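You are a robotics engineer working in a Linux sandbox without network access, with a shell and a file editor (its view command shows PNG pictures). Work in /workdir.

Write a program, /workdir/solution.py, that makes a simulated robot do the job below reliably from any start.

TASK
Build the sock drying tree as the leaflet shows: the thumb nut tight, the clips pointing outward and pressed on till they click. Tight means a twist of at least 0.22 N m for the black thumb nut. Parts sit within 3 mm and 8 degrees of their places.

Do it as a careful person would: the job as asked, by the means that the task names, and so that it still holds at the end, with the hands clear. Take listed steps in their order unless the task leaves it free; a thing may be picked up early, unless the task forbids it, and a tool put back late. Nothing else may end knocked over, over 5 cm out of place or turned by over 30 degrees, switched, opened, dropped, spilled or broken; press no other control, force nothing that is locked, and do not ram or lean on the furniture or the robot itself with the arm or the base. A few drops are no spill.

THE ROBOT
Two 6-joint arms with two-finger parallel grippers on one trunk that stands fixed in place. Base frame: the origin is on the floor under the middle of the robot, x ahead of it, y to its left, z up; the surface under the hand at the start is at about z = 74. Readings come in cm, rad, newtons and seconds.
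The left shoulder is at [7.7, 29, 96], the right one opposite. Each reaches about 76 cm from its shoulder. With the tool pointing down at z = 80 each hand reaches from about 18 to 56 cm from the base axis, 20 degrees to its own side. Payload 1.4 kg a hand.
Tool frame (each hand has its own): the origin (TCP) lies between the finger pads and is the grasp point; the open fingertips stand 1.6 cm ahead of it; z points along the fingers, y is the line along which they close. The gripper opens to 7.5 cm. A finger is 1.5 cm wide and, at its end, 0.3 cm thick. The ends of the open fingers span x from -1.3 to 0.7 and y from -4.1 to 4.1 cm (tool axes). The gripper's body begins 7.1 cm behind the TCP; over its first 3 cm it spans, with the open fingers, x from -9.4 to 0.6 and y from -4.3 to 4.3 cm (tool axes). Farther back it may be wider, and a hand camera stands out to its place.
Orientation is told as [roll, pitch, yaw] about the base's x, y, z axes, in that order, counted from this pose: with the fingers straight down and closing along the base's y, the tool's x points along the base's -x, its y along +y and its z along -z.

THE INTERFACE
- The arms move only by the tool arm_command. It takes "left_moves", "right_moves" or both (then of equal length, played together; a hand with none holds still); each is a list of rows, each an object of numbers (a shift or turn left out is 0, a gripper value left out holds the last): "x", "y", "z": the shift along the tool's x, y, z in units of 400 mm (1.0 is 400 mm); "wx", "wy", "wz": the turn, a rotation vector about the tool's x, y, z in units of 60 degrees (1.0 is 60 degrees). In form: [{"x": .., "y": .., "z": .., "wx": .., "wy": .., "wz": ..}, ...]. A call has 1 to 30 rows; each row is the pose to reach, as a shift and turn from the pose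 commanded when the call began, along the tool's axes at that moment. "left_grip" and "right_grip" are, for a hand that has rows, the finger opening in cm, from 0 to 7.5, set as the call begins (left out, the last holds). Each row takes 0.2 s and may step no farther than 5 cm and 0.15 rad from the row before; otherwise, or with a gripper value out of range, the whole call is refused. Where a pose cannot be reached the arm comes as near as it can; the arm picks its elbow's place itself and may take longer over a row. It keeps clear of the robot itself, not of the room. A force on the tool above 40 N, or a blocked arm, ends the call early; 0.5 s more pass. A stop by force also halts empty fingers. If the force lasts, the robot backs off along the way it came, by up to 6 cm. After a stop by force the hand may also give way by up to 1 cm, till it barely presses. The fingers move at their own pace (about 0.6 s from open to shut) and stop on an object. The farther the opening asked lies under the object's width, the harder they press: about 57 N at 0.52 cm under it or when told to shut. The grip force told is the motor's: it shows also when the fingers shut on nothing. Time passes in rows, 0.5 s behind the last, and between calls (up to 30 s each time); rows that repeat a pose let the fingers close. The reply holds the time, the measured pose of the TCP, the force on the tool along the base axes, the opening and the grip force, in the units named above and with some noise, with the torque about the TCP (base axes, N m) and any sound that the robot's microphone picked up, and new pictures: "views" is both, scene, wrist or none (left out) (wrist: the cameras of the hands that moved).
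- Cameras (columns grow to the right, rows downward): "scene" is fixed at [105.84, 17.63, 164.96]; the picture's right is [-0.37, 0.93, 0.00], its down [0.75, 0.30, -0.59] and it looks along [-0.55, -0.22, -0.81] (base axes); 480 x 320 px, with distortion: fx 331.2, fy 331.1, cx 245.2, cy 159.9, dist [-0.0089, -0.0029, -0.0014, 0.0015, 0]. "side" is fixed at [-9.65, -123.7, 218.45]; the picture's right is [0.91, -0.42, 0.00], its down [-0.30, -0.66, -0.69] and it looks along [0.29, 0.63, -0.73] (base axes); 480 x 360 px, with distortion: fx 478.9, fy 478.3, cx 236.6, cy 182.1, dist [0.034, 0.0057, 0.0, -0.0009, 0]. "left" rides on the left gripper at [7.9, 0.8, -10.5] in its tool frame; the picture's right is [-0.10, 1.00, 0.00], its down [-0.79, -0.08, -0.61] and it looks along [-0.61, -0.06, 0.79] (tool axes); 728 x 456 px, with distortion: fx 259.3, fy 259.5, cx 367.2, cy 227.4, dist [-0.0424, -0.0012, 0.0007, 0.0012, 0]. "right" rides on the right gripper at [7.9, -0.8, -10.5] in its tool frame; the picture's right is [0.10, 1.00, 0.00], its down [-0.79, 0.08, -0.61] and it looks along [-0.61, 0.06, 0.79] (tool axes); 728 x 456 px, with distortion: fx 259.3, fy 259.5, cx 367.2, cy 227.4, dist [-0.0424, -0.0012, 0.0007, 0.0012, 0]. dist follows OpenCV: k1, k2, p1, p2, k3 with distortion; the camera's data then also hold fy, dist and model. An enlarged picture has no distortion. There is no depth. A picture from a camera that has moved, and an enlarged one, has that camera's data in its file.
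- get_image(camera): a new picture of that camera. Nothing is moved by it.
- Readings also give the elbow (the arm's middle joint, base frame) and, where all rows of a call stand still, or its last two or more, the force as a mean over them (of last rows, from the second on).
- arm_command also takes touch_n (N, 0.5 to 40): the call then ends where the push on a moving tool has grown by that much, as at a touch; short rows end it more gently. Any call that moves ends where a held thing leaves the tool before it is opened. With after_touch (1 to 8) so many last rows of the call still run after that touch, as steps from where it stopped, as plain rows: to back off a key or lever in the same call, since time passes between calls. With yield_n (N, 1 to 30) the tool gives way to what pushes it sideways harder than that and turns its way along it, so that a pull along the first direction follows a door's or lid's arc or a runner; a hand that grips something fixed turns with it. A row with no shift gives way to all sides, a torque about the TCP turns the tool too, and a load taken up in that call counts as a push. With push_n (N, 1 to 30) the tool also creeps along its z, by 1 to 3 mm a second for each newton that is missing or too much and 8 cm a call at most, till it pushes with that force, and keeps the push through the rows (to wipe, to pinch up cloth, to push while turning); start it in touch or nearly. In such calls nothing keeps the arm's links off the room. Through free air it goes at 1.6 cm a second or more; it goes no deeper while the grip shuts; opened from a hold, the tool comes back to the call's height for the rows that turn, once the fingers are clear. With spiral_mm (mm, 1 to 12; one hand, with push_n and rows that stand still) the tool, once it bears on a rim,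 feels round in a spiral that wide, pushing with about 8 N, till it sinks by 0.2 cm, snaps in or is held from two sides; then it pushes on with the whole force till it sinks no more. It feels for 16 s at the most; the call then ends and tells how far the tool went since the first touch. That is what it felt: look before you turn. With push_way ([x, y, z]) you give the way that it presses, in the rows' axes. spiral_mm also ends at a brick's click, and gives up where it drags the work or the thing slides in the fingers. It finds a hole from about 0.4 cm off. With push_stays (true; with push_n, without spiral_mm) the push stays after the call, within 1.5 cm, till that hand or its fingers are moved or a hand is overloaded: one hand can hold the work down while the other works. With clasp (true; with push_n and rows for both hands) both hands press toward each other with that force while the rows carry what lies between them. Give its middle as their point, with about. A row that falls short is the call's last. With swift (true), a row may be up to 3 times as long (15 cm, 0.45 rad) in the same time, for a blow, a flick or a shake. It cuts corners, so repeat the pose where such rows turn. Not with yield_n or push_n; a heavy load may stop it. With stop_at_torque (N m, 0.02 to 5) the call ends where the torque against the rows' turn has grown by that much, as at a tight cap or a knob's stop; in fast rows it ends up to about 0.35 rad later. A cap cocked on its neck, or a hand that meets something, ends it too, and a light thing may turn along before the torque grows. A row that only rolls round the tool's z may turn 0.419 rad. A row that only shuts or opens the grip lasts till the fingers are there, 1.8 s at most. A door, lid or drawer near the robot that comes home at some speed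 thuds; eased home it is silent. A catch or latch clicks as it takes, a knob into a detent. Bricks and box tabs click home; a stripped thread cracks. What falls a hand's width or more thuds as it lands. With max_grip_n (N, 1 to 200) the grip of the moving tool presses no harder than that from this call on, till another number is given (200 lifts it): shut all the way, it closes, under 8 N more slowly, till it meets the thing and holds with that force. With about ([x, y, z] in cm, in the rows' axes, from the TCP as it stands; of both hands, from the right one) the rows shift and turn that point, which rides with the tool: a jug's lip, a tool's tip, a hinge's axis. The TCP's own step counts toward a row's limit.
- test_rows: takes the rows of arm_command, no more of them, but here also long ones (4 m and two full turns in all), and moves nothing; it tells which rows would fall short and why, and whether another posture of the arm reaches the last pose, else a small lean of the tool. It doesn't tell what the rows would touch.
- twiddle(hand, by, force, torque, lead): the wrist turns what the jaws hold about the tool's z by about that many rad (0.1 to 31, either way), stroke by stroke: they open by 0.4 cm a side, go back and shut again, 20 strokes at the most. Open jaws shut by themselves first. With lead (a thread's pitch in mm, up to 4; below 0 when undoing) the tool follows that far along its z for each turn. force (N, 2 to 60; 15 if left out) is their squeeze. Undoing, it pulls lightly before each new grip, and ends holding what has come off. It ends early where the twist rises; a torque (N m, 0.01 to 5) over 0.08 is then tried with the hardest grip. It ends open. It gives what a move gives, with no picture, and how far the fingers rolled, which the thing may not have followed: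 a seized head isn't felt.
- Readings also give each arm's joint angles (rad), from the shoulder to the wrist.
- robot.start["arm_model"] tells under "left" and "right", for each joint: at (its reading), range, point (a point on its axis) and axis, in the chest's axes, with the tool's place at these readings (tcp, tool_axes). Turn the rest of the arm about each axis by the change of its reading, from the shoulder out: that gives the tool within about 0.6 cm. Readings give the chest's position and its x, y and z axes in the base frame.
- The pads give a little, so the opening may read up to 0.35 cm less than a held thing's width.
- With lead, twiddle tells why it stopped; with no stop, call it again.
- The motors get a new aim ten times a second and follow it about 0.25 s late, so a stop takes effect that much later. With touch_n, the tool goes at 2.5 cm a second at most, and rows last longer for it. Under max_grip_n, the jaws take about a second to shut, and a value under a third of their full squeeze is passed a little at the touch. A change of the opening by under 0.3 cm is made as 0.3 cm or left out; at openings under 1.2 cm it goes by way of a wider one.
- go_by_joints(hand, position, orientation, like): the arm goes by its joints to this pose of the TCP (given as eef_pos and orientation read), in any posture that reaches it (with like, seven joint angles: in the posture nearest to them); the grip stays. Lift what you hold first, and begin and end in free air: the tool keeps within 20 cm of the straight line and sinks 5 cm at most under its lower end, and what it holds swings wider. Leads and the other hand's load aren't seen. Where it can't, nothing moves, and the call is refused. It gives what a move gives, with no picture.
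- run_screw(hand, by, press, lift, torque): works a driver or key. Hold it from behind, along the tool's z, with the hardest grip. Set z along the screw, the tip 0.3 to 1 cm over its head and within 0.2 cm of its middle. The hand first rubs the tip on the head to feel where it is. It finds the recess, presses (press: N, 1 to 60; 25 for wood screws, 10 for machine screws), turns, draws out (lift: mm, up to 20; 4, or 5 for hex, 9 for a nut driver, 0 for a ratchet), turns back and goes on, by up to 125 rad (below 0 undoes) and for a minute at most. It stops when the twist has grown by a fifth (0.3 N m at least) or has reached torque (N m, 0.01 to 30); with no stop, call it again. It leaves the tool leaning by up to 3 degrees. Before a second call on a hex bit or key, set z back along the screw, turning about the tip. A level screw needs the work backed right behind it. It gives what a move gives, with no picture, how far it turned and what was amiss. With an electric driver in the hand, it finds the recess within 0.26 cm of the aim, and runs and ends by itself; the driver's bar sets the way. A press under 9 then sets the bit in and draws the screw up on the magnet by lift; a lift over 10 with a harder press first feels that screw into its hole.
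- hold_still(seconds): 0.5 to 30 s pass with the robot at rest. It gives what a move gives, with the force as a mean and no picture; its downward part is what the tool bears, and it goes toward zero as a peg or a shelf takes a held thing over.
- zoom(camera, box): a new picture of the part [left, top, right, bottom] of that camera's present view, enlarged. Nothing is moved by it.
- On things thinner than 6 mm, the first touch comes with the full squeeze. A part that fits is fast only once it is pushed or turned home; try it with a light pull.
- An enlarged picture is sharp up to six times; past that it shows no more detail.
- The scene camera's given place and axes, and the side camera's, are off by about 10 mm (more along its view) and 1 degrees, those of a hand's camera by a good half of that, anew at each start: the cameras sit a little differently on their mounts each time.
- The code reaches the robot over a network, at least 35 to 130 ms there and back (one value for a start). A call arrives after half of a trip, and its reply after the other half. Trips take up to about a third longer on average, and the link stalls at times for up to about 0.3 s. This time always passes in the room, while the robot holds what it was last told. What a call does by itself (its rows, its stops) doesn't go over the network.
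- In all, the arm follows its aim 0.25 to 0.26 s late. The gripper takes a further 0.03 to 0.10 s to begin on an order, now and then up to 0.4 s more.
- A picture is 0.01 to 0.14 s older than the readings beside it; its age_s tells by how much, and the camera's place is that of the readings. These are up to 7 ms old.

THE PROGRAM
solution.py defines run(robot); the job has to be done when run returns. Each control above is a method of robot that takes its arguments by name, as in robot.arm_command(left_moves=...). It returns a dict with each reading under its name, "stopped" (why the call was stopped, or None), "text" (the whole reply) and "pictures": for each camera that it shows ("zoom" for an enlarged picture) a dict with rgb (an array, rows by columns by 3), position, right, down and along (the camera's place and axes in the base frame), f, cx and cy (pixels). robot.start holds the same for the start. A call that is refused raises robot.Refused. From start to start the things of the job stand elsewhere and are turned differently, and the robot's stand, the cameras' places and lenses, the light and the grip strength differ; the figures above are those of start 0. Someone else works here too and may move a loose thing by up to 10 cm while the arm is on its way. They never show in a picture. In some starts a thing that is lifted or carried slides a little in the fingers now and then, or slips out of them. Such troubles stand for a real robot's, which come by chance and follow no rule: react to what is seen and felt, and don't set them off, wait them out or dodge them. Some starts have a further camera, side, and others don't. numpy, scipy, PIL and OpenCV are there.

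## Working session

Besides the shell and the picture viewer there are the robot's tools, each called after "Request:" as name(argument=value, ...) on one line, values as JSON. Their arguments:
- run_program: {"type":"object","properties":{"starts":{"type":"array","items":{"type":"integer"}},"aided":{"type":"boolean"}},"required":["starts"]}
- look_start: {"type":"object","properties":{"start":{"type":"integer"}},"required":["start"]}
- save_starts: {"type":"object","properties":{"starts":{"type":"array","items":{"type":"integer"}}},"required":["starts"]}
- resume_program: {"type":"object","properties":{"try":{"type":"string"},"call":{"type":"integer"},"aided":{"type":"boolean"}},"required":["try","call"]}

Start 0 reads:
clock: 0.0
left_eef_pos: [30.92, 12.23, 96.45]
left_orientation: [-0.009, 0.0, -0.004]
left_force: [0.1, 0.3, -0.1]
left_torque: [0.03, 0.0, -0.02]
left_grip_width: 7.49
left_finger_force: 0.0
left_joint angles: [0.541, 0.269, 0.0, 1.581, 1.288, 1.562, 0.539]
left_elbow: [13.69, 25.4, 121.51]
right_eef_pos: [26.85, -46.01, 101.87]
right_orientation: [-0.012, 0.0, -0.005]
right_force: [0.4, 0.3, 0.4]
right_torque: [-0.01, -0.02, 0.03]
right_grip_width: 7.49
right_finger_force: 0.1
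right_joint angles: [-0.56, 0.106, 0.0, 1.56, 1.47, 1.58, -0.555]
right_elbow: [10.0, -32.51, 122.31]
chest position: [-0.0, -0.01, 95.99]
chest axes: [[1.0, -0.0002, 0.0], [0.0002, 1.0, 0.0], [0.0, 0.0, 1.0]]
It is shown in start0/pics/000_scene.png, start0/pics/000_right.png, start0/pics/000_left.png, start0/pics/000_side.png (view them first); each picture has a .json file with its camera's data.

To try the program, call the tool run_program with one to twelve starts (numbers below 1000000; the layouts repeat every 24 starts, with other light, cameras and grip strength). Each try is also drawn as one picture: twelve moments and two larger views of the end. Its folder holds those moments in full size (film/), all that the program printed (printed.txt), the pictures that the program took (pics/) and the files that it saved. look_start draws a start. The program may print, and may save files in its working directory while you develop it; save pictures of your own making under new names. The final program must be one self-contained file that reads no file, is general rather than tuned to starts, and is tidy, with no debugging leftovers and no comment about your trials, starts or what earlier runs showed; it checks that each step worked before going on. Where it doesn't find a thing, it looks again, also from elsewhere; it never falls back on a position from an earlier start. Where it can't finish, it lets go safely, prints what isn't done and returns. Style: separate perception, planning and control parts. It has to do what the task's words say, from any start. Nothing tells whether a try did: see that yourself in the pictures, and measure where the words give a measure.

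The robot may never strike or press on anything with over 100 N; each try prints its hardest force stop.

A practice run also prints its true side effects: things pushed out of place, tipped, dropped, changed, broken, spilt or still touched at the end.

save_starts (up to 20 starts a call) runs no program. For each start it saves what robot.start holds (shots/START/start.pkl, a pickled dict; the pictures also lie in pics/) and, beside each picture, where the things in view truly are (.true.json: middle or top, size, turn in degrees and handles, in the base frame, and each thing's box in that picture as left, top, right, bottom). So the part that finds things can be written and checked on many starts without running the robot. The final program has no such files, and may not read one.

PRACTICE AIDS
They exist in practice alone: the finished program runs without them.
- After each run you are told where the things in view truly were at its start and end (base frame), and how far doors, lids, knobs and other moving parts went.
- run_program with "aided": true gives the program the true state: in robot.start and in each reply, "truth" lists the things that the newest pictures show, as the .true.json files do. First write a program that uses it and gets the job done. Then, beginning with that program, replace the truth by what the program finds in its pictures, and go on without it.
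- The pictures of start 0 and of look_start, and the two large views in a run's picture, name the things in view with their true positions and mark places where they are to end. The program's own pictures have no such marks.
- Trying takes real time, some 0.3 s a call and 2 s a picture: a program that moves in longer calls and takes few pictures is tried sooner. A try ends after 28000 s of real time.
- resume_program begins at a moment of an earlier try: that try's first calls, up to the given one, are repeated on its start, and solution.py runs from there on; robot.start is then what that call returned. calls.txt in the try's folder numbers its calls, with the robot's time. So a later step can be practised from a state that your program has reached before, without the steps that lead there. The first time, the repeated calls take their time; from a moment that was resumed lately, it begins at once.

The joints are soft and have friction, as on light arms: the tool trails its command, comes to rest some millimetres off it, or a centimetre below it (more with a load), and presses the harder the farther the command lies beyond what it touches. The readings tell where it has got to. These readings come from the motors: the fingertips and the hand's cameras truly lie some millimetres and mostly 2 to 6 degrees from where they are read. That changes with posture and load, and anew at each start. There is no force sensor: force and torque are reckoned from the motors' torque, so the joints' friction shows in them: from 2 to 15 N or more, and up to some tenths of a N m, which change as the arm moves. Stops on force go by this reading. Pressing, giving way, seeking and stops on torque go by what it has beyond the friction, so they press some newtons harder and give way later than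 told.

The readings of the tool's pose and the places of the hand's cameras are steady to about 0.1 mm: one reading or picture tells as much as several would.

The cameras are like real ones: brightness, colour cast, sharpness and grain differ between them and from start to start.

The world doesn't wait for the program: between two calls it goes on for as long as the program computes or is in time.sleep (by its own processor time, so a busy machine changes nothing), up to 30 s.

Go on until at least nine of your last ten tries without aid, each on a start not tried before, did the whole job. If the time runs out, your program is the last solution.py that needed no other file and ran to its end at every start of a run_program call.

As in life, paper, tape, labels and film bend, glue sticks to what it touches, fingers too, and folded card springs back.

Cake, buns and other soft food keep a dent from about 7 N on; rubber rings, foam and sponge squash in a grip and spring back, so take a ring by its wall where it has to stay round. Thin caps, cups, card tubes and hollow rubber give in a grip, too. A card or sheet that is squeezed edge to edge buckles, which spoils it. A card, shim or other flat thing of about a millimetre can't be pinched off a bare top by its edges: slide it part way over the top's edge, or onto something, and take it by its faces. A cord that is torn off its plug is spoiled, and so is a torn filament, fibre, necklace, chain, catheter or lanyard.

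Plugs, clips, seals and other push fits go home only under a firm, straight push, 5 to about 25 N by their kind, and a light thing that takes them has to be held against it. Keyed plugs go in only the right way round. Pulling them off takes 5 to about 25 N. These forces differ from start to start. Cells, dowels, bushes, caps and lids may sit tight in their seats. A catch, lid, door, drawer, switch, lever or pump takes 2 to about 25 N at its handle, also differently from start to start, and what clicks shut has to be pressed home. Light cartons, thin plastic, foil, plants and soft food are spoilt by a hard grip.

```bash
cd /workdir; ls -laR . | head -50; for f in start0/pics/*.json; do echo $f; cat $f; echo; done
```

```text
.:
total 16
drwxr-xr-x  4 agent agent 4096 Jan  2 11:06 .
drwxr-xr-x 22 root  root  4096 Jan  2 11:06 ..
drwxr-xr-x  2 agent agent 4096 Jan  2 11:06 pics
drwxr-xr-x  3 agent agent 4096 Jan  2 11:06 start0

./pics:
total 8
drwxr-xr-x 2 agent agent 4096 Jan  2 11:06 .
drwxr-xr-x 4 agent agent 4096 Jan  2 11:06 ..

./start0:
total 12
drwxr-xr-x 3 agent agent 4096 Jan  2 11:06 .
drwxr-xr-x 4 agent agent 4096 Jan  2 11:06 ..
drwxr-xr-x 2 agent agent 4096 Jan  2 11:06 pics

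./start0/pics:
total 1432
drwxr-xr-x 2 agent agent   4096 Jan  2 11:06 .
drwxr-xr-x 3 agent agent   4096 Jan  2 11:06 ..
-rw-r--r-- 1 agent agent    274 Jan  1  1970 000_left.json
-rw-r--r-- 1 agent agent 420598 Jan  1  1970 000_left.png
-rw-r--r-- 1 agent agent    271 Jan  1  1970 000_right.json
-rw-r--r-- 1 agent agent 479713 Jan  1  1970 000_right.png
-rw-r--r-- 1 agent agent    277 Jan  1  1970 000_scene.json
-rw-r--r-- 1 agent agent 240161 Jan  1  1970 000_scene.png
-rw-r--r-- 1 agent agent    270 Jan  1  1970 000_side.json
-rw-r--r-- 1 agent agent 293572 Jan  1  1970 000_side.png
start0/pics/000_left.json
{"position": [23.06, 13.12, 106.89], "right": [0.1, 0.9949, -0.0079], "down": [0.7862, -0.0742, 0.6135], "along": [0.6098, -0.0676, -0.7897], "f": 259.3, "cx": 367.2, "cy": 227.4, "fy": 259.5, "dist": [-0.0424, -0.0012, 0.0007, 0.0012, 0], "model": "radial", "age_s": 0.086}
start0/pics/000_right.json
{"position": [18.88, -46.59, 112.21], "right": [-0.093, 0.9956, -0.0103], "down": [0.786, 0.0798, 0.613], "along": [0.6111, 0.049, -0.79], "f": 259.3, "cx": 367.2, "cy": 227.4, "fy": 259.5, "dist": [-0.0424, -0.0012, 0.0007, 0.0012, 0], "model": "radial", "age_s": 0.068}
start0/pics/000_scene.json
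{"position": [105.84, 17.63, 164.96], "right": [-0.3711, 0.9286, 0.0], "down": [0.7487, 0.2992, -0.5916], "along": [-0.5494, -0.2195, -0.8062], "f": 331.2, "cx": 245.2, "cy": 159.9, "fy": 331.1, "dist": [-0.0089, -0.0029, -0.0014, 0.0015, 0], "model": "radial", "age_s": 0.089}
start0/pics/000_side.json
{"position": [-9.65, -123.7, 218.45], "right": [0.9079, -0.4192, 0.0], "down": [-0.304, -0.6583, -0.6886], "along": [0.2887, 0.6252, -0.7251], "f": 478.9, "cx": 236.6, "cy": 182.1, "fy": 478.3, "dist": [0.034, 0.0057, 0.0, -0.0009, 0], "model": "radial", "age_s": 0.076}
```

View /workdir/start0/pics/000_scene.png

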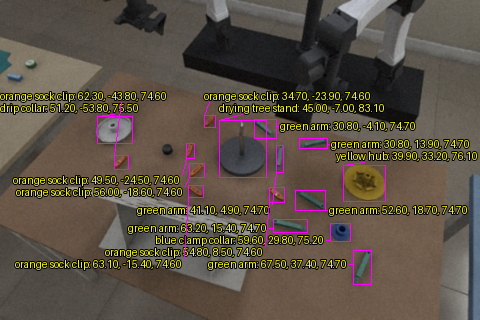

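View /workdir/start0/pics/000_right.png

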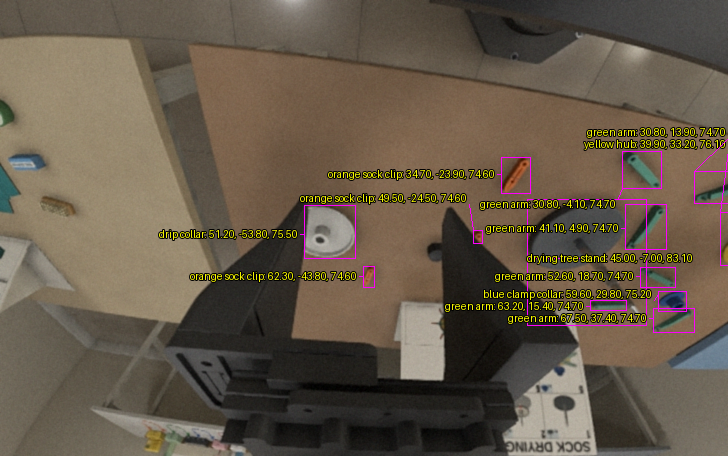

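View /workdir/start0/pics/000_left.png

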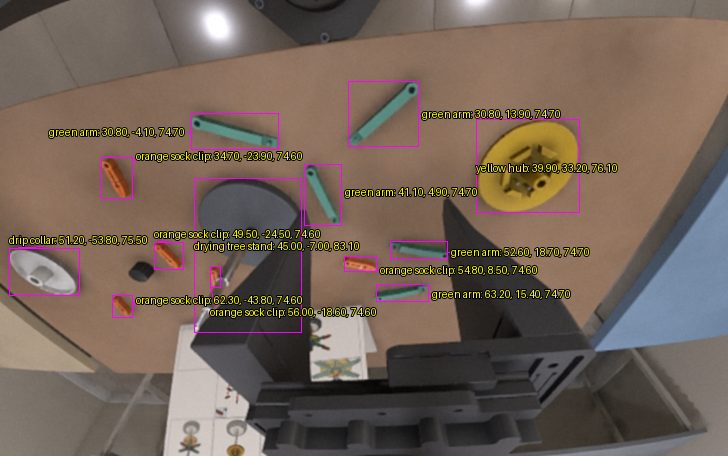

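View /workdir/start0/pics/000_side.png

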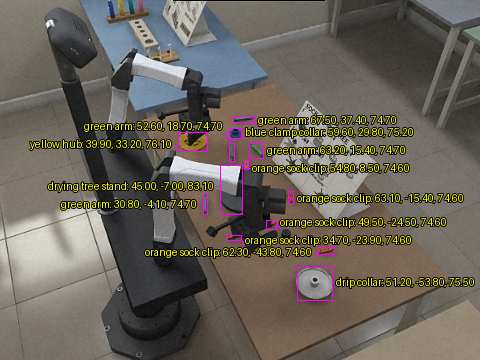

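Request:
save_starts(starts=[0,1,2,3,4,5,6,7,8,9,10,11,12,13,14,15,16,17,18,19])

```text
shots/0: start.pkl, pics/000_scene.true.json, pics/000_right.true.json, pics/000_left.true.json, pics/000_side.true.json
shots/1: start.pkl, pics/000_scene.true.json, pics/000_right.true.json, pics/000_left.true.json, pics/000_side.true.json
shots/2: start.pkl, pics/000_scene.true.json, pics/000_right.true.json, pics/000_left.true.json, pics/000_side.true.json
shots/3: start.pkl, pics/000_scene.true.json, pics/000_right.true.json, pics/000_left.true.json, pics/000_side.true.json
shots/4: start.pkl, pics/000_scene.true.json, pics/000_right.true.json, pics/000_left.true.json, pics/000_side.true.json
shots/5: start.pkl, pics/000_scene.true.json, pics/000_right.true.json, pics/000_left.true.json, pics/000_side.true.json
shots/6: start.pkl, pics/000_scene.true.json, pics/000_right.true.json, pics/000_left.true.json, pics/000_side.true.json
shots/7: start.pkl, pics/000_scene.true.json, pics/000_right.true.json, pics/000_left.true.json, pics/000_side.true.json
shots/8: start.pkl, pics/000_scene.true.json, pics/000_right.true.json, pics/000_left.true.json, pics/000_side.true.json
shots/9: start.pkl, pics/000_scene.true.json, pics/000_right.true.json, pics/000_left.true.json, pics/000_side.true.json
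shots/10: start.pkl, pics/000_scene.true.json, pics/000_right.true.json, pics/000_left.true.json, pics/000_side.true.json
shots/11: start.pkl, pics/000_scene.true.json, pics/000_right.true.json, pics/000_left.true.json, pics/000_side.true.json
shots/12: start.pkl, pics/000_scene.true.json, pics/000_right.true.json, pics/000_left.true.json, pics/000_side.true.json
shots/13: start.pkl, pics/000_scene.true.json, pics/000_right.true.json, pics/000_left.true.json, pics/000_side.true.json
shots/14: start.pkl, pics/000_scene.true.json, pics/000_right.true.json, pics/000_left.true.json, pics/000_side.true.json
shots/15: start.pkl, pics/000_scene.true.json, pics/000_right.true.json, pics/000_left.true.json, pics/000_side.true.json
shots/16: start.pkl, pics/000_scene.true.json, pics/000_right.true.json, pics/000_left.true.json, pics/000_side.true.json
shots/17: start.pkl, pics/000_scene.true.json, pics/000_right.true.json, pics/000_left.true.json, pics/000_side.true.json
shots/18: start.pkl, pics/000_scene.true.json, pics/000_right.true.json, pics/000_left.true.json, pics/000_side.true.json
shots/19: start.pkl, pics/000_scene.true.json, pics/000_right.true.json, pics/000_left.true.json, pics/000_side.true.json
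```

```bash
cd /workdir; nproc; free -g; python3 -c "import numpy, scipy, cv2, PIL, sys; print(sys.version, numpy.__version__, scipy.__version__, cv2.__version__, PIL.__version__)"; pip list 2>/dev/null | head -50
```

```text
2
               total        used        free      shared  buff/cache   available
Mem:               3           0           3           0           0           3
Swap:              0           0           0
3.13.15 (main, Aug  5 2026, 12:25:43) [GCC 15.3.0] 2.3.5 1.16.1 4.12.0 12.3.0
```

Request:
save_starts(starts=[20,21,22,23])

```text
shots/20: start.pkl, pics/000_scene.true.json, pics/000_right.true.json, pics/000_left.true.json, pics/000_side.true.json
shots/21: start.pkl, pics/000_scene.true.json, pics/000_right.true.json, pics/000_left.true.json, pics/000_side.true.json
shots/22: start.pkl, pics/000_scene.true.json, pics/000_right.true.json, pics/000_left.true.json, pics/000_side.true.json
shots/23: start.pkl, pics/000_scene.true.json, pics/000_right.true.json, pics/000_left.true.json, pics/000_side.true.json
```

```bash
cd /workdir; ls shots/0 shots/0/pics; cat shots/0/pics/000_scene.true.json; python3 -c "
import pickle
s=pickle.load(open('shots/0/start.pkl','rb'))
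for k,v in s.items():
    if k=='pictures':
        for c,p in v.items(): print(c,{a:(b if a!='rgb' else b.shape) for a,b in p.items()})
    else: print(k,':',v)
"
```

```text
shots/0:
pics
start.pkl

shots/0/pics:
000_left.json
000_left.png
000_left.true.json
000_right.json
000_right.png
000_right.true.json
000_scene.json
000_scene.png
000_scene.true.json
000_side.json
000_side.png
000_side.true.json
{"time_s": 0.0, "things": [{"name": "drying tree stand", "centre": [45.0, -7.0, 83.1], "size": [16.0, 16.0, 18.2], "yaw": -90.0, "tilt": 0, "foot_top_z": [74.0, 92.2], "box": [219, 120, 266, 177]}, {"name": "drip collar", "centre": [51.2, -53.8, 75.5], "size": [12.3, 12.3, 3.0], "yaw": -176.0, "tilt": 0, "foot_top_z": [74.0, 77.0], "box": [97, 116, 132, 143]}, {"name": "yellow hub", "centre": [39.9, 33.2, 76.1], "size": [13.2, 13.2, 4.2], "yaw": -117.0, "tilt": 0, "foot_top_z": [74.0, 78.2], "box": [343, 165, 385, 201]}, {"name": "green arm", "centre": [30.8, -4.1, 74.7], "size": [10.0, 1.4, 1.4], "yaw": 66.0, "tilt": 0, "foot_top_z": [74.0, 75.4], "box": [254, 119, 276, 138]}, {"name": "green arm", "centre": [41.1, 4.9, 74.7], "size": [10.0, 1.4, 1.4], "yaw": 12.0, "tilt": 0, "foot_top_z": [74.0, 75.4], "box": [276, 145, 283, 172]}, {"name": "green arm", "centre": [52.6, 18.7, 74.7], "size": [10.0, 1.4, 1.4], "yaw": -106.0, "tilt": 0, "foot_top_z": [74.0, 75.4], "box": [295, 190, 325, 210]}, {"name": "green arm", "centre": [67.5, 37.4, 74.7], "size": [10.0, 1.4, 1.4], "yaw": -11.0, "tilt": 0, "foot_top_z": [74.0, 75.4], "box": [353, 250, 371, 284]}, {"name": "green arm", "centre": [30.8, 13.9, 74.7], "size": [10.0, 1.4, 1.4], "yaw": -54.0, "tilt": 0, "foot_top_z": [74.0, 75.4], "box": [299, 138, 327, 148]}, {"name": "green arm", "centre": [63.2, 15.4, 74.7], "size": [10.0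, 1.4, 1.4], "yaw": 98.0, "tilt": 0, "foot_top_z": [74.0, 75.4], "box": [273, 219, 307, 232]}, {"name": "blue clamp collar", "centre": [59.6, 29.8, 75.2], "size": [5.6, 5.6, 2.4], "yaw": 164.0, "tilt": 0, "foot_top_z": [74.0, 76.4], "box": [330, 223, 350, 241]}, {"name": "orange sock clip", "centre": [34.7, -23.9, 74.6], "size": [5.7, 1.4, 1.2], "yaw": -8.0, "tilt": 0, "foot_top_z": [74.0, 75.2], "box": [204, 115, 215, 127]}, {"name": "orange sock clip", "centre": [54.8, 8.5, 74.6], "size": [5.7, 1.4, 1.2], "yaw": 67.0, "tilt": 0, "foot_top_z": [74.0, 75.2], "box": [269, 187, 284, 202]}, {"name": "orange sock clip", "centre": [49.5, -24.5, 74.6], "size": [5.7, 1.4, 1.2], "yaw": 10.0, "tilt": 0, "foot_top_z": [74.0, 75.2], "box": [186, 143, 194, 158]}, {"name": "orange sock clip", "centre": [56.0, -18.6, 74.6], "size": [5.7, 1.4, 1.2], "yaw": -17.0, "tilt": 0, "foot_top_z": [74.0, 75.2], "box": [189, 163, 204, 177]}, {"name": "orange sock clip", "centre": [62.3, -43.8, 74.6], "size": [5.7, 1.4, 1.2], "yaw": -9.0, "tilt": 0, "foot_top_z": [74.0, 75.2], "box": [114, 155, 128, 169]}, {"name": "orange sock clip", "centre": [63.1, -15.4, 74.6], "size": [5.7, 1.4, 1.2], "yaw": 75.0, "tilt": 0, "foot_top_z": [74.0, 75.2], "box": [188, 185, 203, 197]}]}stopped : None
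text : clock: 0.0
left_eef_pos: [30.92, 12.23, 96.45]
left_orientation: [-0.009, 0.0, -0.004]
left_force: [0.1, 0.3, -0.1]
left_torque: [0.03, 0.0, -0.02]
left_grip_width: 7.49
left_finger_force: 0.0
left_joint angles: [0.541, 0.269, 0.0, 1.581, 1.288, 1.562, 0.539]
left_elbow: [13.69, 25.4, 121.51]
right_eef_pos: [26.85, -46.01, 101.87]
right_orientation: [-0.012, 0.0, -0.005]
right_force: [0.4, 0.3, 0.4]
right_torque: [-0.01, -0.02, 0.03]
right_grip_width: 7.49
right_finger_force: 0.1
right_joint angles: [-0.56, 0.106, 0.0, 1.56, 1.47, 1.58, -0.555]
right_elbow: [10.0, -32.51, 122.31]
chest position: [-0.0, -0.01, 95.99]
chest axes: [[1.0, -0.0002, 0.0], [0.0002, 1.0, 0.0], [0.0, 0.0, 1.0]]
clock : 0.0
left_eef_pos : [30.92, 12.23, 96.45]
left_orientation : [-0.009, 0.0, -0.004]
left_force : [0.1, 0.3, -0.1]
left_torque : [0.03, 0.0, -0.02]
left_grip_width : 7.49
left_finger_force : 0.0
left_joint angles : [0.541, 0.269, 0.0, 1.581, 1.288, 1.562, 0.539]
left_elbow : [13.69, 25.4, 121.51]
right_eef_pos : [26.85, -46.01, 101.87]
right_orientation : [-0.012, 0.0, -0.005]
right_force : [0.4, 0.3, 0.4]
right_torque : [-0.01, -0.02, 0.03]
right_grip_width : 7.49
right_finger_force : 0.1
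right_joint angles : [-0.56, 0.106, 0.0, 1.56, 1.47, 1.58, -0.555]
right_elbow : [10.0, -32.51, 122.31]
chest position : [-0.0, -0.01, 95.99]
chest axes : [[1.0, -0.0002, 0.0], [0.0002, 1.0, 0.0], [0.0, 0.0, 1.0]]
scene {'position': array([105.84,  17.63, 164.96]), 'right': array([-0.3711,  0.9286,  0.    ]), 'down': array([ 0.7487,  0.2992, -0.5916]), 'along': array([-0.5494, -0.2195, -0.8062]), 'f': 331.2, 'cx': 245.2, 'cy': 159.9, 'fy': 331.1, 'dist': array([-0.0089, -0.0029, -0.0014,  0.0015,  0.    ]), 'model': 'radial', 'age_s': 0.089, 'rgb': (320, 480, 3)}
right {'position': array([ 18.88, -46.59, 112.21]), 'right': array([-0.093 ,  0.9956, -0.0103]), 'down': array([0.786 , 0.0798, 0.613 ]), 'along': array([ 0.6111,  0.049 , -0.79  ]), 'f': 259.3, 'cx': 367.2, 'cy': 227.4, 'fy': 259.5, 'dist': array([-0.0424, -0.0012,  0.0007,  0.0012,  0.    ]), 'model': 'radial', 'age_s': 0.068, 'rgb': (456, 728, 3)}
left {'position': array([ 23.06,  13.12, 106.89]), 'right': array([ 0.1   ,  0.9949, -0.0079]), 'down': array([ 0.7862, -0.0742,  0.6135]), 'along': array([ 0.6098, -0.0676, -0.7897]), 'f': 259.3, 'cx': 367.2, 'cy': 227.4, 'fy': 259.5, 'dist': array([-0.0424, -0.0012,  0.0007,  0.0012,  0.    ]), 'model': 'radial', 'age_s': 0.086, 'rgb': (456, 728, 3)}
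side {'position': array([  -9.65, -123.7 ,  218.45]), 'right': array([ 0.9079, -0.4192,  0.    ]), 'down': array([-0.304 , -0.6583, -0.6886]), 'along': array([ 0.2887,  0.6252, -0.7251]), 'f': 478.9, 'cx': 236.6, 'cy': 182.1, 'fy': 478.3, 'dist': array([ 0.034 ,  0.0057,  0.    , -0.0009,  0.    ]), 'model': 'radial', 'age_s': 0.076, 'rgb': (360, 480, 3)}
arm_model : {'left': {'at': [0.54123, 0.26791, 0.0, 1.58197, 1.2877, 1.56224, 0.53861], 'range': [[-2.58309, 3.01942], [-1.53589, 2.05949], [0.0, 0.0], [0.03491, 3.05433], [-1.53589, 1.53589], [0.03491, 3.10669], [-2.05949, 2.05949]], 'point': [[6.0, 30.0, -4.09], [7.71, 28.97, 0.0], [7.71, 28.97, 0.0], [13.7, 25.37, 25.46], [35.31, 12.38, 24.48], [38.72, 10.33, 17.09], [35.33, 12.34, 13.55]], 'axis': [[0.0, 0.0, -1.0], [0.5152, 0.8571, 0.0], [0.0, 0.0, 0.0], [0.5152, 0.8571, 0.0], [0.5152, 0.8571, 0.0], [0.8571, -0.5152, 0.0041], [0.0009, 0.0094, 1.0]], 'slides': [False, False, False, False, False, False, False], 'tcp': [30.92, 12.22, 0.45], 'tool_axes': [[-1.0, 0.0026, 0.0009], [0.0026, 1.0, -0.0094], [-0.0009, -0.0094, -1.0]]}, 'right': {'at': [-0.56025, 0.10559, 0.0, 1.56032, 1.46887, 1.58005, -0.55554], 'range': [[-2.58309, 3.01942], [-1.53589, 2.05949], [0.0, 0.0], [0.03491, 3.05433], [-1.53589, 1.53589], [0.03491, 3.10669], [-2.05949, 2.05949]], 'point': [[6.0, -30.0, -4.09], [7.7, -31.06, 0.0], [7.7, -31.06, 0.0], [10.05, -32.54, 26.25], [31.2, -45.81, 29.9], [34.58, -47.93, 22.52], [31.24, -45.87, 18.97]], 'axis': [[0.0, 0.0, 1.0], [0.5315, 0.8471, 0.0], [0.0, 0.0, 0.0], [0.5315, 0.8471, 0.0], [0.5315, 0.8471, 0.0], [-0.8471, 0.5315, -0.0067], [0.0007, -0.0114, -0.9999]], 'slides': [False, False, False, False, False, False, False], 'tcp': [26.85, -46.0, 5.86], 'tool_axes': [[-1.0, 0.0048, -0.0008], [0.0048, 0.9999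, -0.0114], [0.0007, -0.0114, -0.9999]]}}
```

```bash
cd /workdir; python3 -c "
import pickle, numpy as np, cv2, json
for g in range(2):
    ims=[]
    for i in range(12*g,12*g+12):
        s=pickle.load(open(f'shots/{i}/start.pkl','rb'))
        im=s['pictures']['scene']['rgb'][:,:,::-1].copy()
        cv2.putText(im,str(i),(5,20),0,0.7,(0,255,255),2)
        ims.append(im)
        print(i, s['left_eef_pos'], s['right_eef_pos'], s['chest position'], list(s['pictures']), s['pictures']['scene']['position'], [s['pictures'][c]['rgb'].shape for c in s['pictures']], s['pictures']['left']['f'])
    cv2.imwrite(f'm{g}.png',np.vstack([np.hstack(ims[r*3:r*3+3]) for r in range(4)]))
for i in range(24):
    T=json.load(open(f'shots/{i}/pics/000_scene.true.json'))['things']
    print(i,[(t['name'][:9],t['centre'][:2],t['size']) for t in T if t['name'] not in ('green arm','orange sock clip')], sum(t['name']=='green arm' for t in T), sum(t['name']=='orange sock clip' for t in T), T[0]['foot_top_z'])
"
```

```text
0 [30.92, 12.23, 96.45] [26.85, -46.01, 101.87] [-0.0, -0.01, 95.99] ['scene', 'right', 'left', 'side'] [105.84  17.63 164.96] [(320, 480, 3), (456, 728, 3), (456, 728, 3), (360, 480, 3)] 259.3
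1 [31.53, 11.31, 96.49] [34.24, -19.53, 96.47] [0.02, 0.01, 96.0] ['scene', 'right', 'left', 'side'] [118.3   47.64 186.78] [(320, 480, 3), (456, 728, 3), (456, 728, 3), (360, 480, 3)] 259.3
2 [26.38, 6.5, 100.81] [31.01, -24.38, 101.74] [0.0, -0.01, 95.99] ['scene', 'right', 'left', 'side'] [103.19   2.45 170.44] [(320, 480, 3), (456, 728, 3), (456, 728, 3), (360, 480, 3)] 259.3
3 [27.72, 44.11, 96.37] [35.13, -17.98, 96.49] [-0.0, -0.01, 96.0] ['scene', 'right', 'left', 'side'] [107.24  12.05 197.51] [(320, 480, 3), (456, 728, 3), (456, 728, 3), (360, 480, 3)] 259.3
4 [30.97, 12.32, 96.44] [31.29, -11.4, 96.44] [0.01, 0.0, 96.01] ['scene', 'right', 'left', 'side'] [ 94.32  45.58 156.55] [(320, 480, 3), (456, 728, 3), (456, 728, 3), (360, 480, 3)] 259.3
5 [30.9, 37.74, 96.11] [28.2, -27.5, 96.32] [-0.03, -0.0, 96.0] ['scene', 'right', 'left', 'side'] [ 17.5   36.75 175.84] [(320, 480, 3), (456, 728, 3), (456, 728, 3), (360, 480, 3)] 259.3
6 [24.6, 30.88, 100.89] [31.03, -36.92, 96.09] [-0.02, 0.01, 95.99] ['scene', 'right', 'left', 'side'] [ 82.36  75.5  138.51] [(320, 480, 3), (456, 728, 3), (456, 728, 3), (360, 480, 3)] 259.3
7 [34.38, 19.68, 96.42] [31.02, -12.41, 96.41] [0.01, 0.01, 96.0] ['scene', 'right', 'left', 'side'] [ 24.19 -79.27 143.  ] [(320, 480, 3), (456, 728, 3), (456, 728, 3), (360, 480, 3)] 259.3
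8 [31.03, 11.97, 96.45] [27.56, -18.77, 102.65] [-0.0, 0.01, 96.01] ['scene', 'right', 'left', 'side'] [  0.7  -85.76 149.86] [(320, 480, 3), (456, 728, 3), (456, 728, 3), (360, 480, 3)] 259.3
9 [31.46, 10.27, 96.56] [30.36, -13.84, 96.38] [-0.01, -0.0, 96.02] ['scene', 'right', 'left', 'side'] [ 91.31 -56.7  160.68] [(320, 480, 3), (456, 728, 3), (456, 728, 3), (360, 480, 3)] 259.3
10 [31.69, 34.82, 96.28] [24.32, -30.81, 98.75] [-0.0, 0.03, 96.02] ['scene', 'right', 'left', 'side'] [ -25.54 -163.92  180.43] [(320, 480, 3), (456, 728, 3), (456, 728, 3), (360, 480, 3)] 259.3
11 [30.67, 12.72, 96.52] [30.78, -12.78, 96.47] [0.01, -0.0, 96.0] ['scene', 'right', 'left', 'side'] [ 91.17  48.43 158.76] [(320, 480, 3), (456, 728, 3), (456, 728, 3), (360, 480, 3)] 259.3
12 [30.85, 37.48, 96.44] [32.06, -31.44, 96.47] [0.01, 0.02, 96.0] ['scene', 'right', 'left', 'side'] [ 16.18  42.27 174.18] [(320, 480, 3), (456, 728, 3), (456, 728, 3), (360, 480, 3)] 259.3
13 [30.46, 13.74, 96.37] [31.29, -11.26, 96.39] [-0.01, -0.0, 96.0] ['scene', 'right', 'left', 'side'] [ 38.08  93.14 148.28] [(320, 480, 3), (456, 728, 3), (456, 728, 3), (360, 480, 3)] 259.3
14 [30.88, 12.45, 96.55] [28.44, -17.48, 100.03] [-0.01, -0.02, 96.0] ['scene', 'right', 'left', 'side'] [113.24  -8.92 169.84] [(320, 480, 3), (456, 728, 3), (456, 728, 3), (360, 480, 3)] 259.3
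15 [26.65, 45.4, 96.55] [29.42, -15.83, 100.82] [0.03, 0.01, 96.0] ['scene', 'right', 'left', 'side'] [ 14.39  58.82 170.5 ] [(320, 480, 3), (456, 728, 3), (456, 728, 3), (360, 480, 3)] 259.3
16 [28.04, 43.6, 96.27] [30.32, -13.91, 96.5] [0.01, -0.01, 96.0] ['scene', 'right', 'left', 'side'] [  6.28  41.68 173.98] [(320, 480, 3), (456, 728, 3), (456, 728, 3), (360, 480, 3)] 259.3
17 [26.12, 7.77, 99.96] [34.63, -18.71, 96.47] [-0.0, -0.0, 96.01] ['scene', 'right', 'left', 'side'] [102.56  25.97 165.7 ] [(320, 480, 3), (456, 728, 3), (456, 728, 3), (360, 480, 3)] 259.3
18 [31.53, 9.91, 96.36] [33.59, -20.42, 96.34] [0.0, -0.01, 95.99] ['scene', 'right', 'left', 'side'] [  0.28 -88.5  148.69] [(320, 480, 3), (456, 728, 3), (456, 728, 3), (360, 480, 3)] 259.3
19 [30.95, 38.02, 96.32] [19.05, -52.64, 96.5] [-0.0, -0.01, 96.0] ['scene', 'right', 'left', 'side'] [-10.95  62.5  201.11] [(320, 480, 3), (456, 728, 3), (456, 728, 3), (360, 480, 3)] 259.3
20 [35.03, 18.32, 96.5] [26.24, -46.19, 96.39] [-0.01, -0.0, 96.0] ['scene', 'right', 'left', 'side'] [ 49.27 -64.11 171.24] [(320, 480, 3), (456, 728, 3), (456, 728, 3), (360, 480, 3)] 259.3
21 [30.91, 24.45, 101.58] [27.14, -1.35, 96.43] [-0.0, -0.01, 96.0] ['scene', 'right', 'left', 'side'] [  1.14 123.72 161.55] [(320, 480, 3), (456, 728, 3), (456, 728, 3), (360, 480, 3)] 259.3
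22 [30.48, 12.89, 96.46] [27.53, -44.84, 98.78] [-0.01, 0.01, 96.01] ['scene', 'right', 'left', 'side'] [ 16.55  90.31 143.59] [(320, 480, 3), (456, 728, 3), (456, 728, 3), (360, 480, 3)] 259.3
23 [30.59, 13.47, 100.79] [30.43, -13.39, 99.96] [0.01, 0.01, 95.98] ['scene', 'right', 'left', 'side'] [107.25 -33.41 162.45] [(320, 480, 3), (456, 728, 3), (456, 728, 3), (360, 480, 3)] 259.3
0 [('drying tr', [45.0, -7.0], [16.0, 16.0, 18.2]), ('drip coll', [51.2, -53.8], [12.3, 12.3, 3.0]), ('yellow hu', [39.9, 33.2], [13.2, 13.2, 4.2]), ('blue clam', [59.6, 29.8], [5.6, 5.6, 2.4])] 6 6 [74.0, 92.2]
1 [('drying tr', [43.7, -12.9], [16.0, 16.0, 18.2]), ('drip coll', [54.6, -48.6], [12.3, 12.3, 3.0]), ('yellow hu', [33.4, 31.2], [13.2, 13.2, 4.2]), ('blue clam', [52.1, 5.8], [5.6, 5.6, 2.4])] 6 6 [74.0, 92.2]
2 [('drying tr', [40.2, -13.6], [16.0, 16.0, 18.2]), ('drip coll', [47.9, -61.7], [12.3, 12.3, 3.0]), ('yellow hu', [33.1, 31.6], [13.2, 13.2, 4.2]), ('blue clam', [55.9, -19.7], [5.6, 5.6, 2.4])] 6 6 [74.0, 92.2]
3 [('drying tr', [36.0, -6.5], [16.0, 16.0, 18.2]), ('drip coll', [24.2, -47.2], [12.3, 12.3, 3.0]), ('yellow hu', [26.0, 38.3], [13.2, 13.2, 4.2]), ('blue clam', [43.0, 33.5], [5.6, 5.6, 2.4])] 6 6 [74.0, 92.2]
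4 [('drying tr', [39.2, -1.3], [16.0, 16.0, 18.2]), ('drip coll', [24.5, -45.2], [12.3, 12.3, 3.0]), ('yellow hu', [31.5, 41.1], [13.2, 13.2, 4.2]), ('blue clam', [49.8, 43.9], [5.6, 5.6, 2.4])] 6 6 [74.0, 92.2]
5 [('drying tr', [50.0, -17.0], [16.0, 16.0, 18.2]), ('drip coll', [56.6, -62.4], [12.3, 12.3, 3.0]), ('yellow hu', [39.1, 9.6], [13.2, 13.2, 4.2]), ('blue clam', [53.8, 13.9], [5.6, 5.6, 2.4])] 6 6 [74.0, 92.2]
6 [('drying tr', [33.9, 10.4], [16.0, 16.0, 18.2]), ('drip coll', [41.7, -35.1], [12.3, 12.3, 3.0]), ('yellow hu', [28.9, 43.7], [13.2, 13.2, 4.2]), ('blue clam', [55.0, 30.9], [5.6, 5.6, 2.4])] 6 6 [74.0, 92.2]
7 [('drying tr', [50.0, -2.0], [16.0, 16.0, 18.2]), ('drip coll', [58.0, -35.3], [12.3, 12.3, 3.0]), ('yellow hu', [37.7, 43.6], [13.2, 13.2, 4.2]), ('blue clam', [55.6, 32.9], [5.6, 5.6, 2.4])] 6 6 [74.0, 92.2]
8 [('drying tr', [37.9, -12.4], [16.0, 16.0, 18.2]), ('drip coll', [56.8, -49.2], [12.3, 12.3, 3.0]), ('yellow hu', [27.5, 32.4], [13.2, 13.2, 4.2]), ('blue clam', [59.7, 20.9], [5.6, 5.6, 2.4])] 6 6 [74.0, 92.2]
9 [('drying tr', [42.7, -8.5], [16.0, 16.0, 18.2]), ('drip coll', [52.3, -52.4], [12.3, 12.3, 3.0]), ('yellow hu', [30.5, 22.3], [13.2, 13.2, 4.2]), ('blue clam', [56.1, 26.5], [5.6, 5.6, 2.4])] 6 6 [74.0, 92.2]
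10 [('drying tr', [29.4, -16.8], [16.0, 16.0, 18.2]), ('drip coll', [48.7, -66.0], [12.3, 12.3, 3.0]), ('yellow hu', [38.6, 24.8], [13.2, 13.2, 4.2]), ('blue clam', [43.0, -14.9], [5.6, 5.6, 2.4])] 6 6 [74.0, 92.2]
11 [('drying tr', [52.7, -1.9], [16.0, 16.0, 18.2]), ('drip coll', [48.7, -42.1], [12.3, 12.3, 3.0]), ('yellow hu', [29.1, 39.3], [13.2, 13.2, 4.2]), ('blue clam', [55.3, 27.0], [5.6, 5.6, 2.4])] 6 6 [74.0, 92.2]
12 [('drying tr', [52.3, -28.8], [16.0, 16.0, 18.2]), ('drip coll', [45.6, -61.0], [12.3, 12.3, 3.0]), ('yellow hu', [35.2, 21.3], [13.2, 13.2, 4.2]), ('blue clam', [56.0, 8.5], [5.6, 5.6, 2.4])] 6 6 [74.0, 92.2]
13 [('drying tr', [50.0, -2.0], [16.0, 16.0, 18.2]), ('drip coll', [65.9, -45.7], [12.3, 12.3, 3.0]), ('yellow hu', [42.5, 49.4], [13.2, 13.2, 4.2]), ('blue clam', [46.5, 11.3], [5.6, 5.6, 2.4])] 6 6 [74.0, 92.2]
14 [('drying tr', [56.6, -2.2], [16.0, 16.0, 18.2]), ('drip coll', [70.4, -45.1], [12.3, 12.3, 3.0]), ('yellow hu', [35.0, 33.2], [13.2, 13.2, 4.2]), ('blue clam', [47.7, 28.0], [5.6, 5.6, 2.4])] 6 6 [74.0, 92.2]
15 [('drying tr', [53.5, -8.3], [16.0, 16.0, 18.2]), ('drip coll', [56.0, -37.0], [12.3, 12.3, 3.0]), ('yellow hu', [53.7, 43.6], [13.2, 13.2, 4.2]), ('blue clam', [67.3, 26.4], [5.6, 5.6, 2.4])] 6 6 [74.0, 92.2]
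16 [('drying tr', [52.9, -8.1], [16.0, 16.0, 18.2]), ('drip coll', [54.9, -47.2], [12.3, 12.3, 3.0]), ('yellow hu', [50.2, 37.0], [13.2, 13.2, 4.2]), ('blue clam', [64.8, 13.4], [5.6, 5.6, 2.4])] 6 6 [74.0, 92.2]
17 [('drying tr', [40.0, -15.7], [16.0, 16.0, 18.2]), ('drip coll', [48.8, -47.2], [12.3, 12.3, 3.0]), ('yellow hu', [32.2, 45.2], [13.2, 13.2, 4.2]), ('blue clam', [52.3, 14.6], [5.6, 5.6, 2.4])] 6 6 [74.0, 92.2]
18 [('drying tr', [41.0, -11.9], [16.0, 16.0, 18.2]), ('drip coll', [43.1, -56.9], [12.3, 12.3, 3.0]), ('yellow hu', [33.5, 25.7], [13.2, 13.2, 4.2]), ('blue clam', [49.2, 36.0], [5.6, 5.6, 2.4])] 6 6 [74.0, 92.2]
19 [('drying tr', [32.4, -27.5], [16.0, 16.0, 18.2]), ('drip coll', [58.8, -62.7], [12.3, 12.3, 3.0]), ('yellow hu', [39.2, 31.2], [13.2, 13.2, 4.2]), ('blue clam', [64.1, 12.9], [5.6, 5.6, 2.4])] 6 6 [74.0, 92.2]
20 [('drying tr', [53.6, -6.5], [16.0, 16.0, 18.2]), ('drip coll', [56.3, -32.9], [12.3, 12.3, 3.0]), ('yellow hu', [39.2, 34.0], [13.2, 13.2, 4.2]), ('blue clam', [52.7, 38.0], [5.6, 5.6, 2.4])] 6 6 [74.0, 92.2]
21 [('drying tr', [37.7, -0.4], [16.0, 16.0, 18.2]), ('drip coll', [49.2, -31.3], [12.3, 12.3, 3.0]), ('yellow hu', [33.8, 47.4], [13.2, 13.2, 4.2]), ('blue clam', [20.9, 31.4], [5.6, 5.6, 2.4])] 6 6 [74.0, 92.2]
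22 [('drying tr', [41.6, 0.2], [16.0, 16.0, 18.2]), ('drip coll', [54.8, -48.3], [12.3, 12.3, 3.0]), ('yellow hu', [37.1, 46.7], [13.2, 13.2, 4.2]), ('blue clam', [52.6, 44.3], [5.6, 5.6, 2.4])] 6 6 [74.0, 92.2]
23 [('drying tr', [41.7, -11.8], [16.0, 16.0, 18.2]), ('drip coll', [56.9, -47.3], [12.3, 12.3, 3.0]), ('yellow hu', [35.1, 35.8], [13.2, 13.2, 4.2]), ('blue clam', [48.5, 27.4], [5.6, 5.6, 2.4])] 6 6 [74.0, 92.2]
```

View /workdir/m0.png

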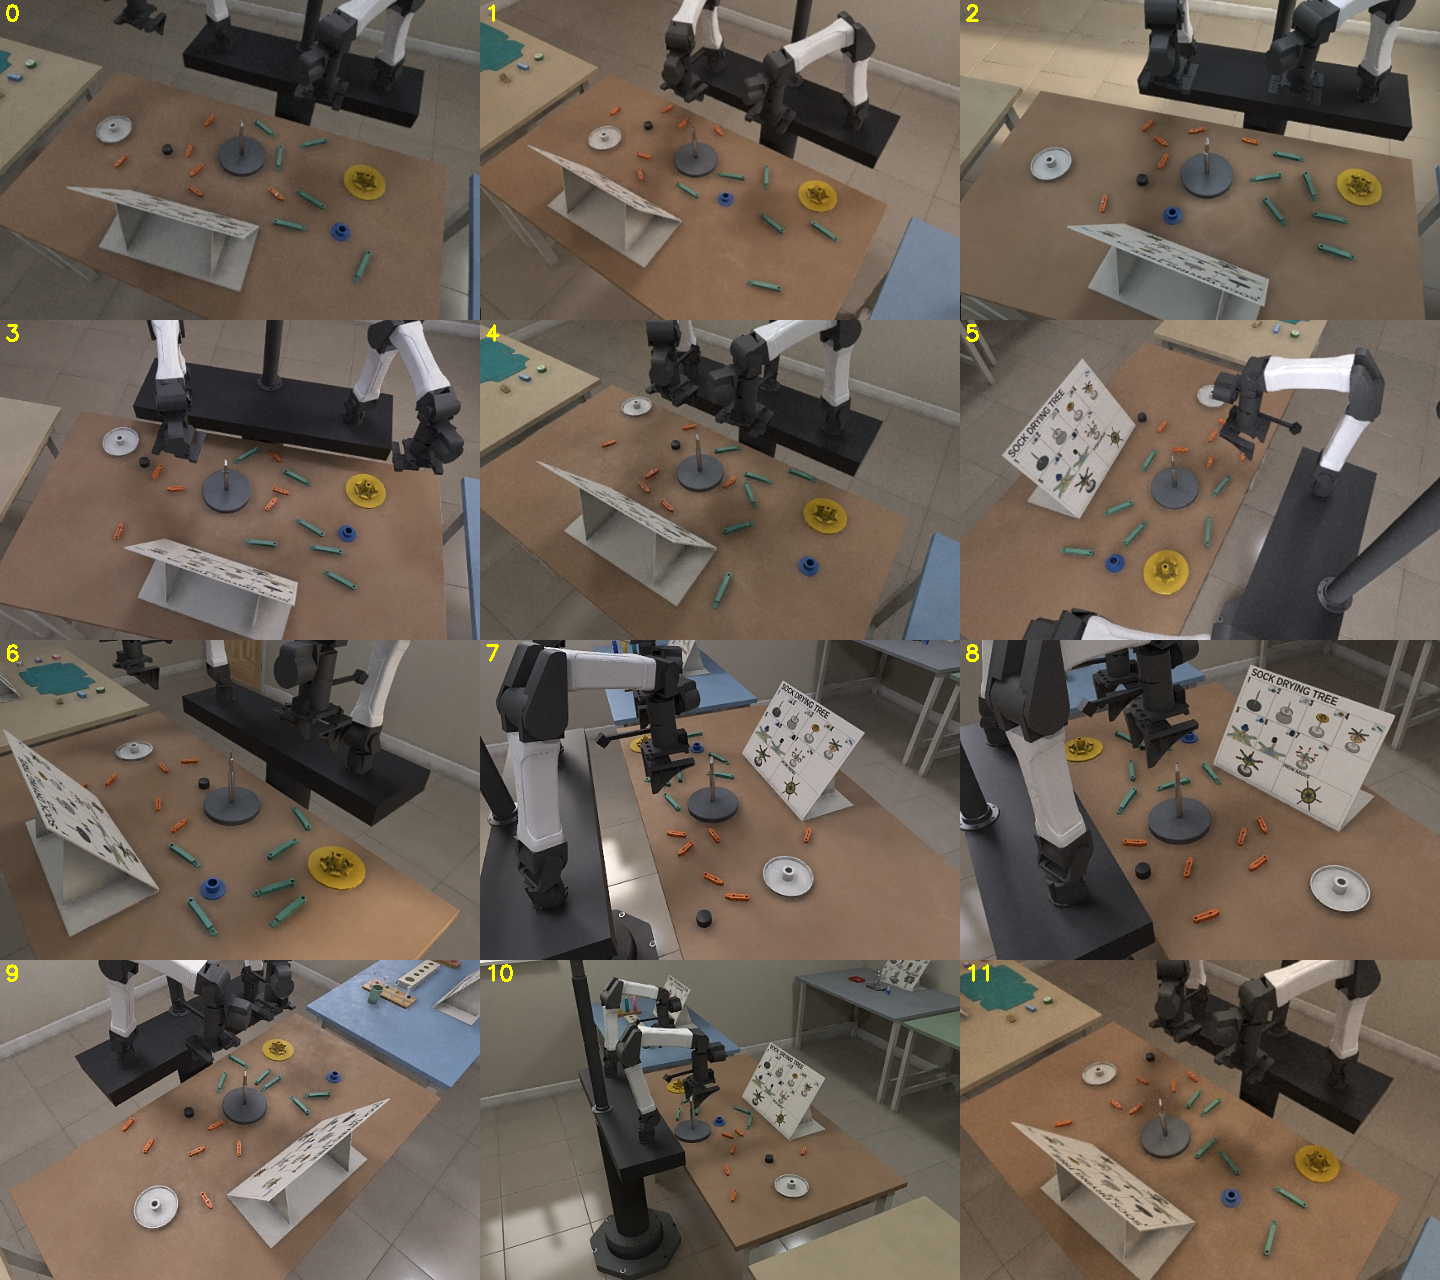

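View /workdir/m1.png

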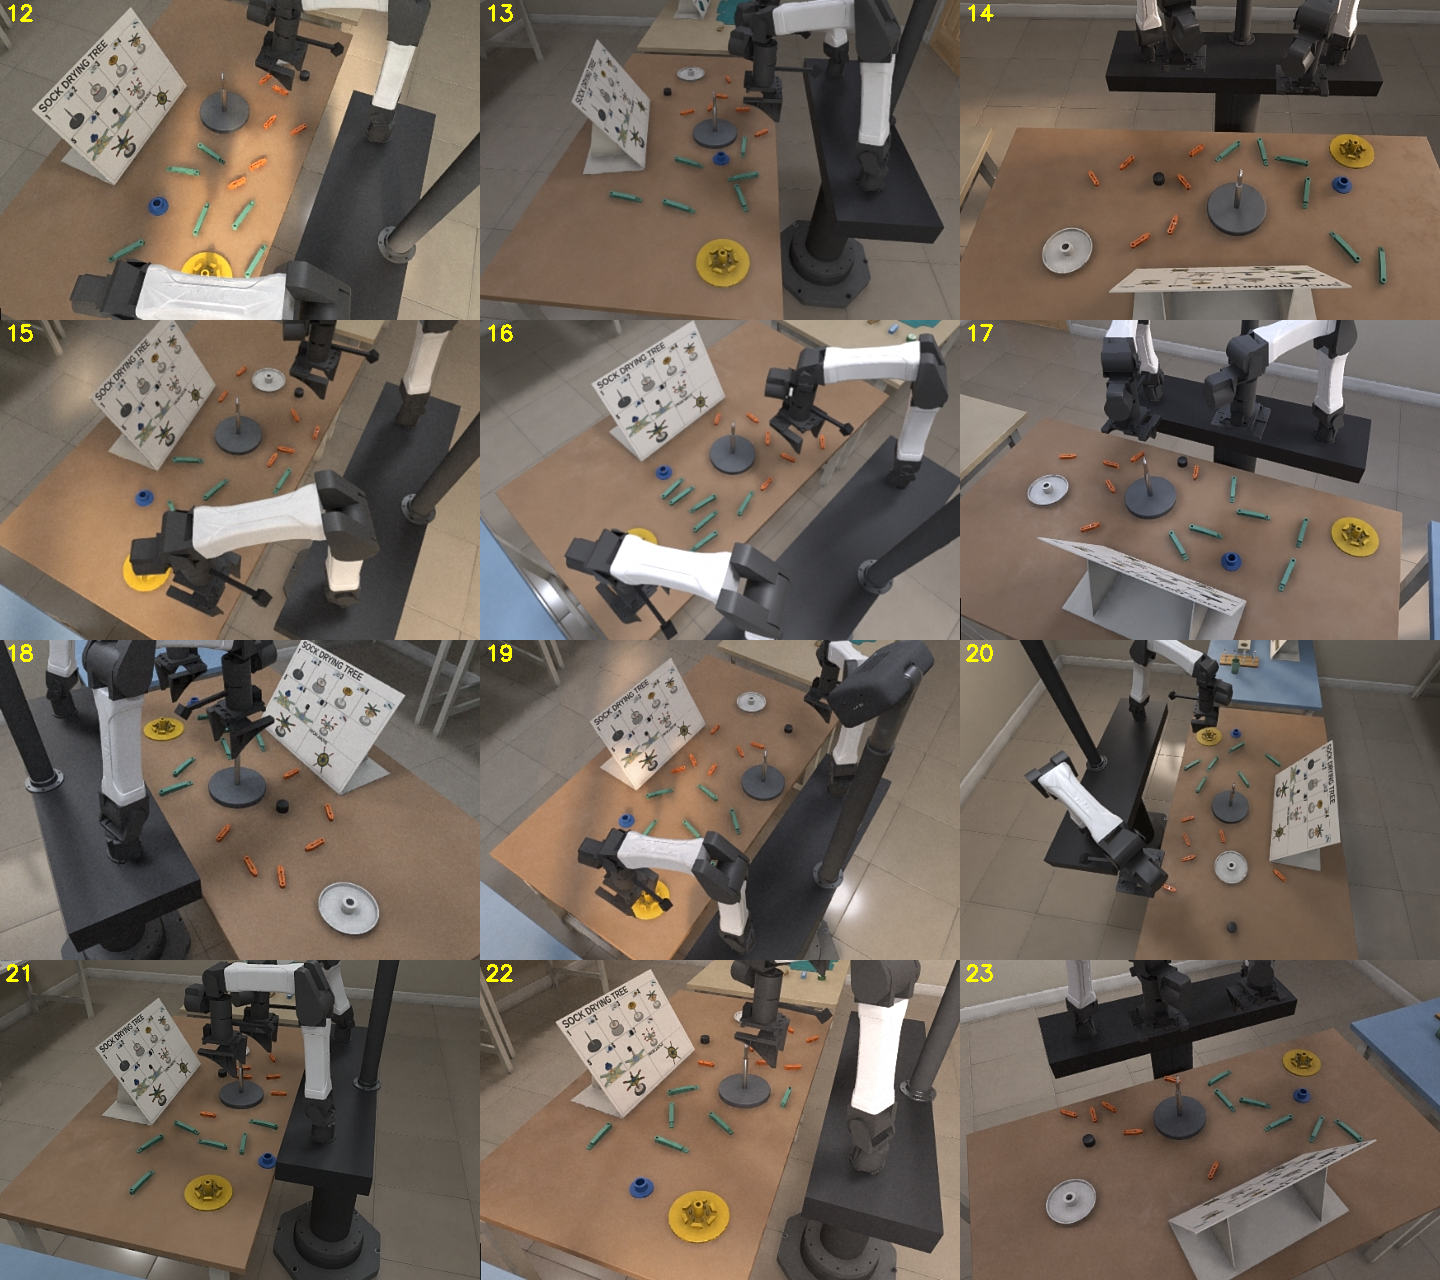

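```bash
cd /workdir; cat > solution.py <<'EOF'
import numpy as np, cv2
def run(robot):
    def z(cam, box, name):
        r = robot.zoom(camera=cam, box=box)
        p = r['pictures']['zoom']
        print(name, {k:(v if k!='rgb' else v.shape) for k,v in p.items()}, r['clock'])
        cv2.imwrite(name+'.png', p['rgb'][:,:,::-1])
        return r
    r = z('scene',[245,20,440,195],'leaf')
    print(r['text'])
    z('scene',[255,35,345,105],'l1')
    z('scene',[335,50,435,125],'l2')
    z('scene',[250,80,350,150],'l3')
    z('scene',[320,90,410,180],'l4')
    z('scene',[180,110,260,210],'stand')
    z('scene',[340,220,420,280],'drip')
    z('scene',[95,85,150,130],'hub')
    z('scene',[150,190,210,240],'nut')
    print([m for m in dir(robot) if not m.startswith('_')])
EOF
```

```text
(no output)
```

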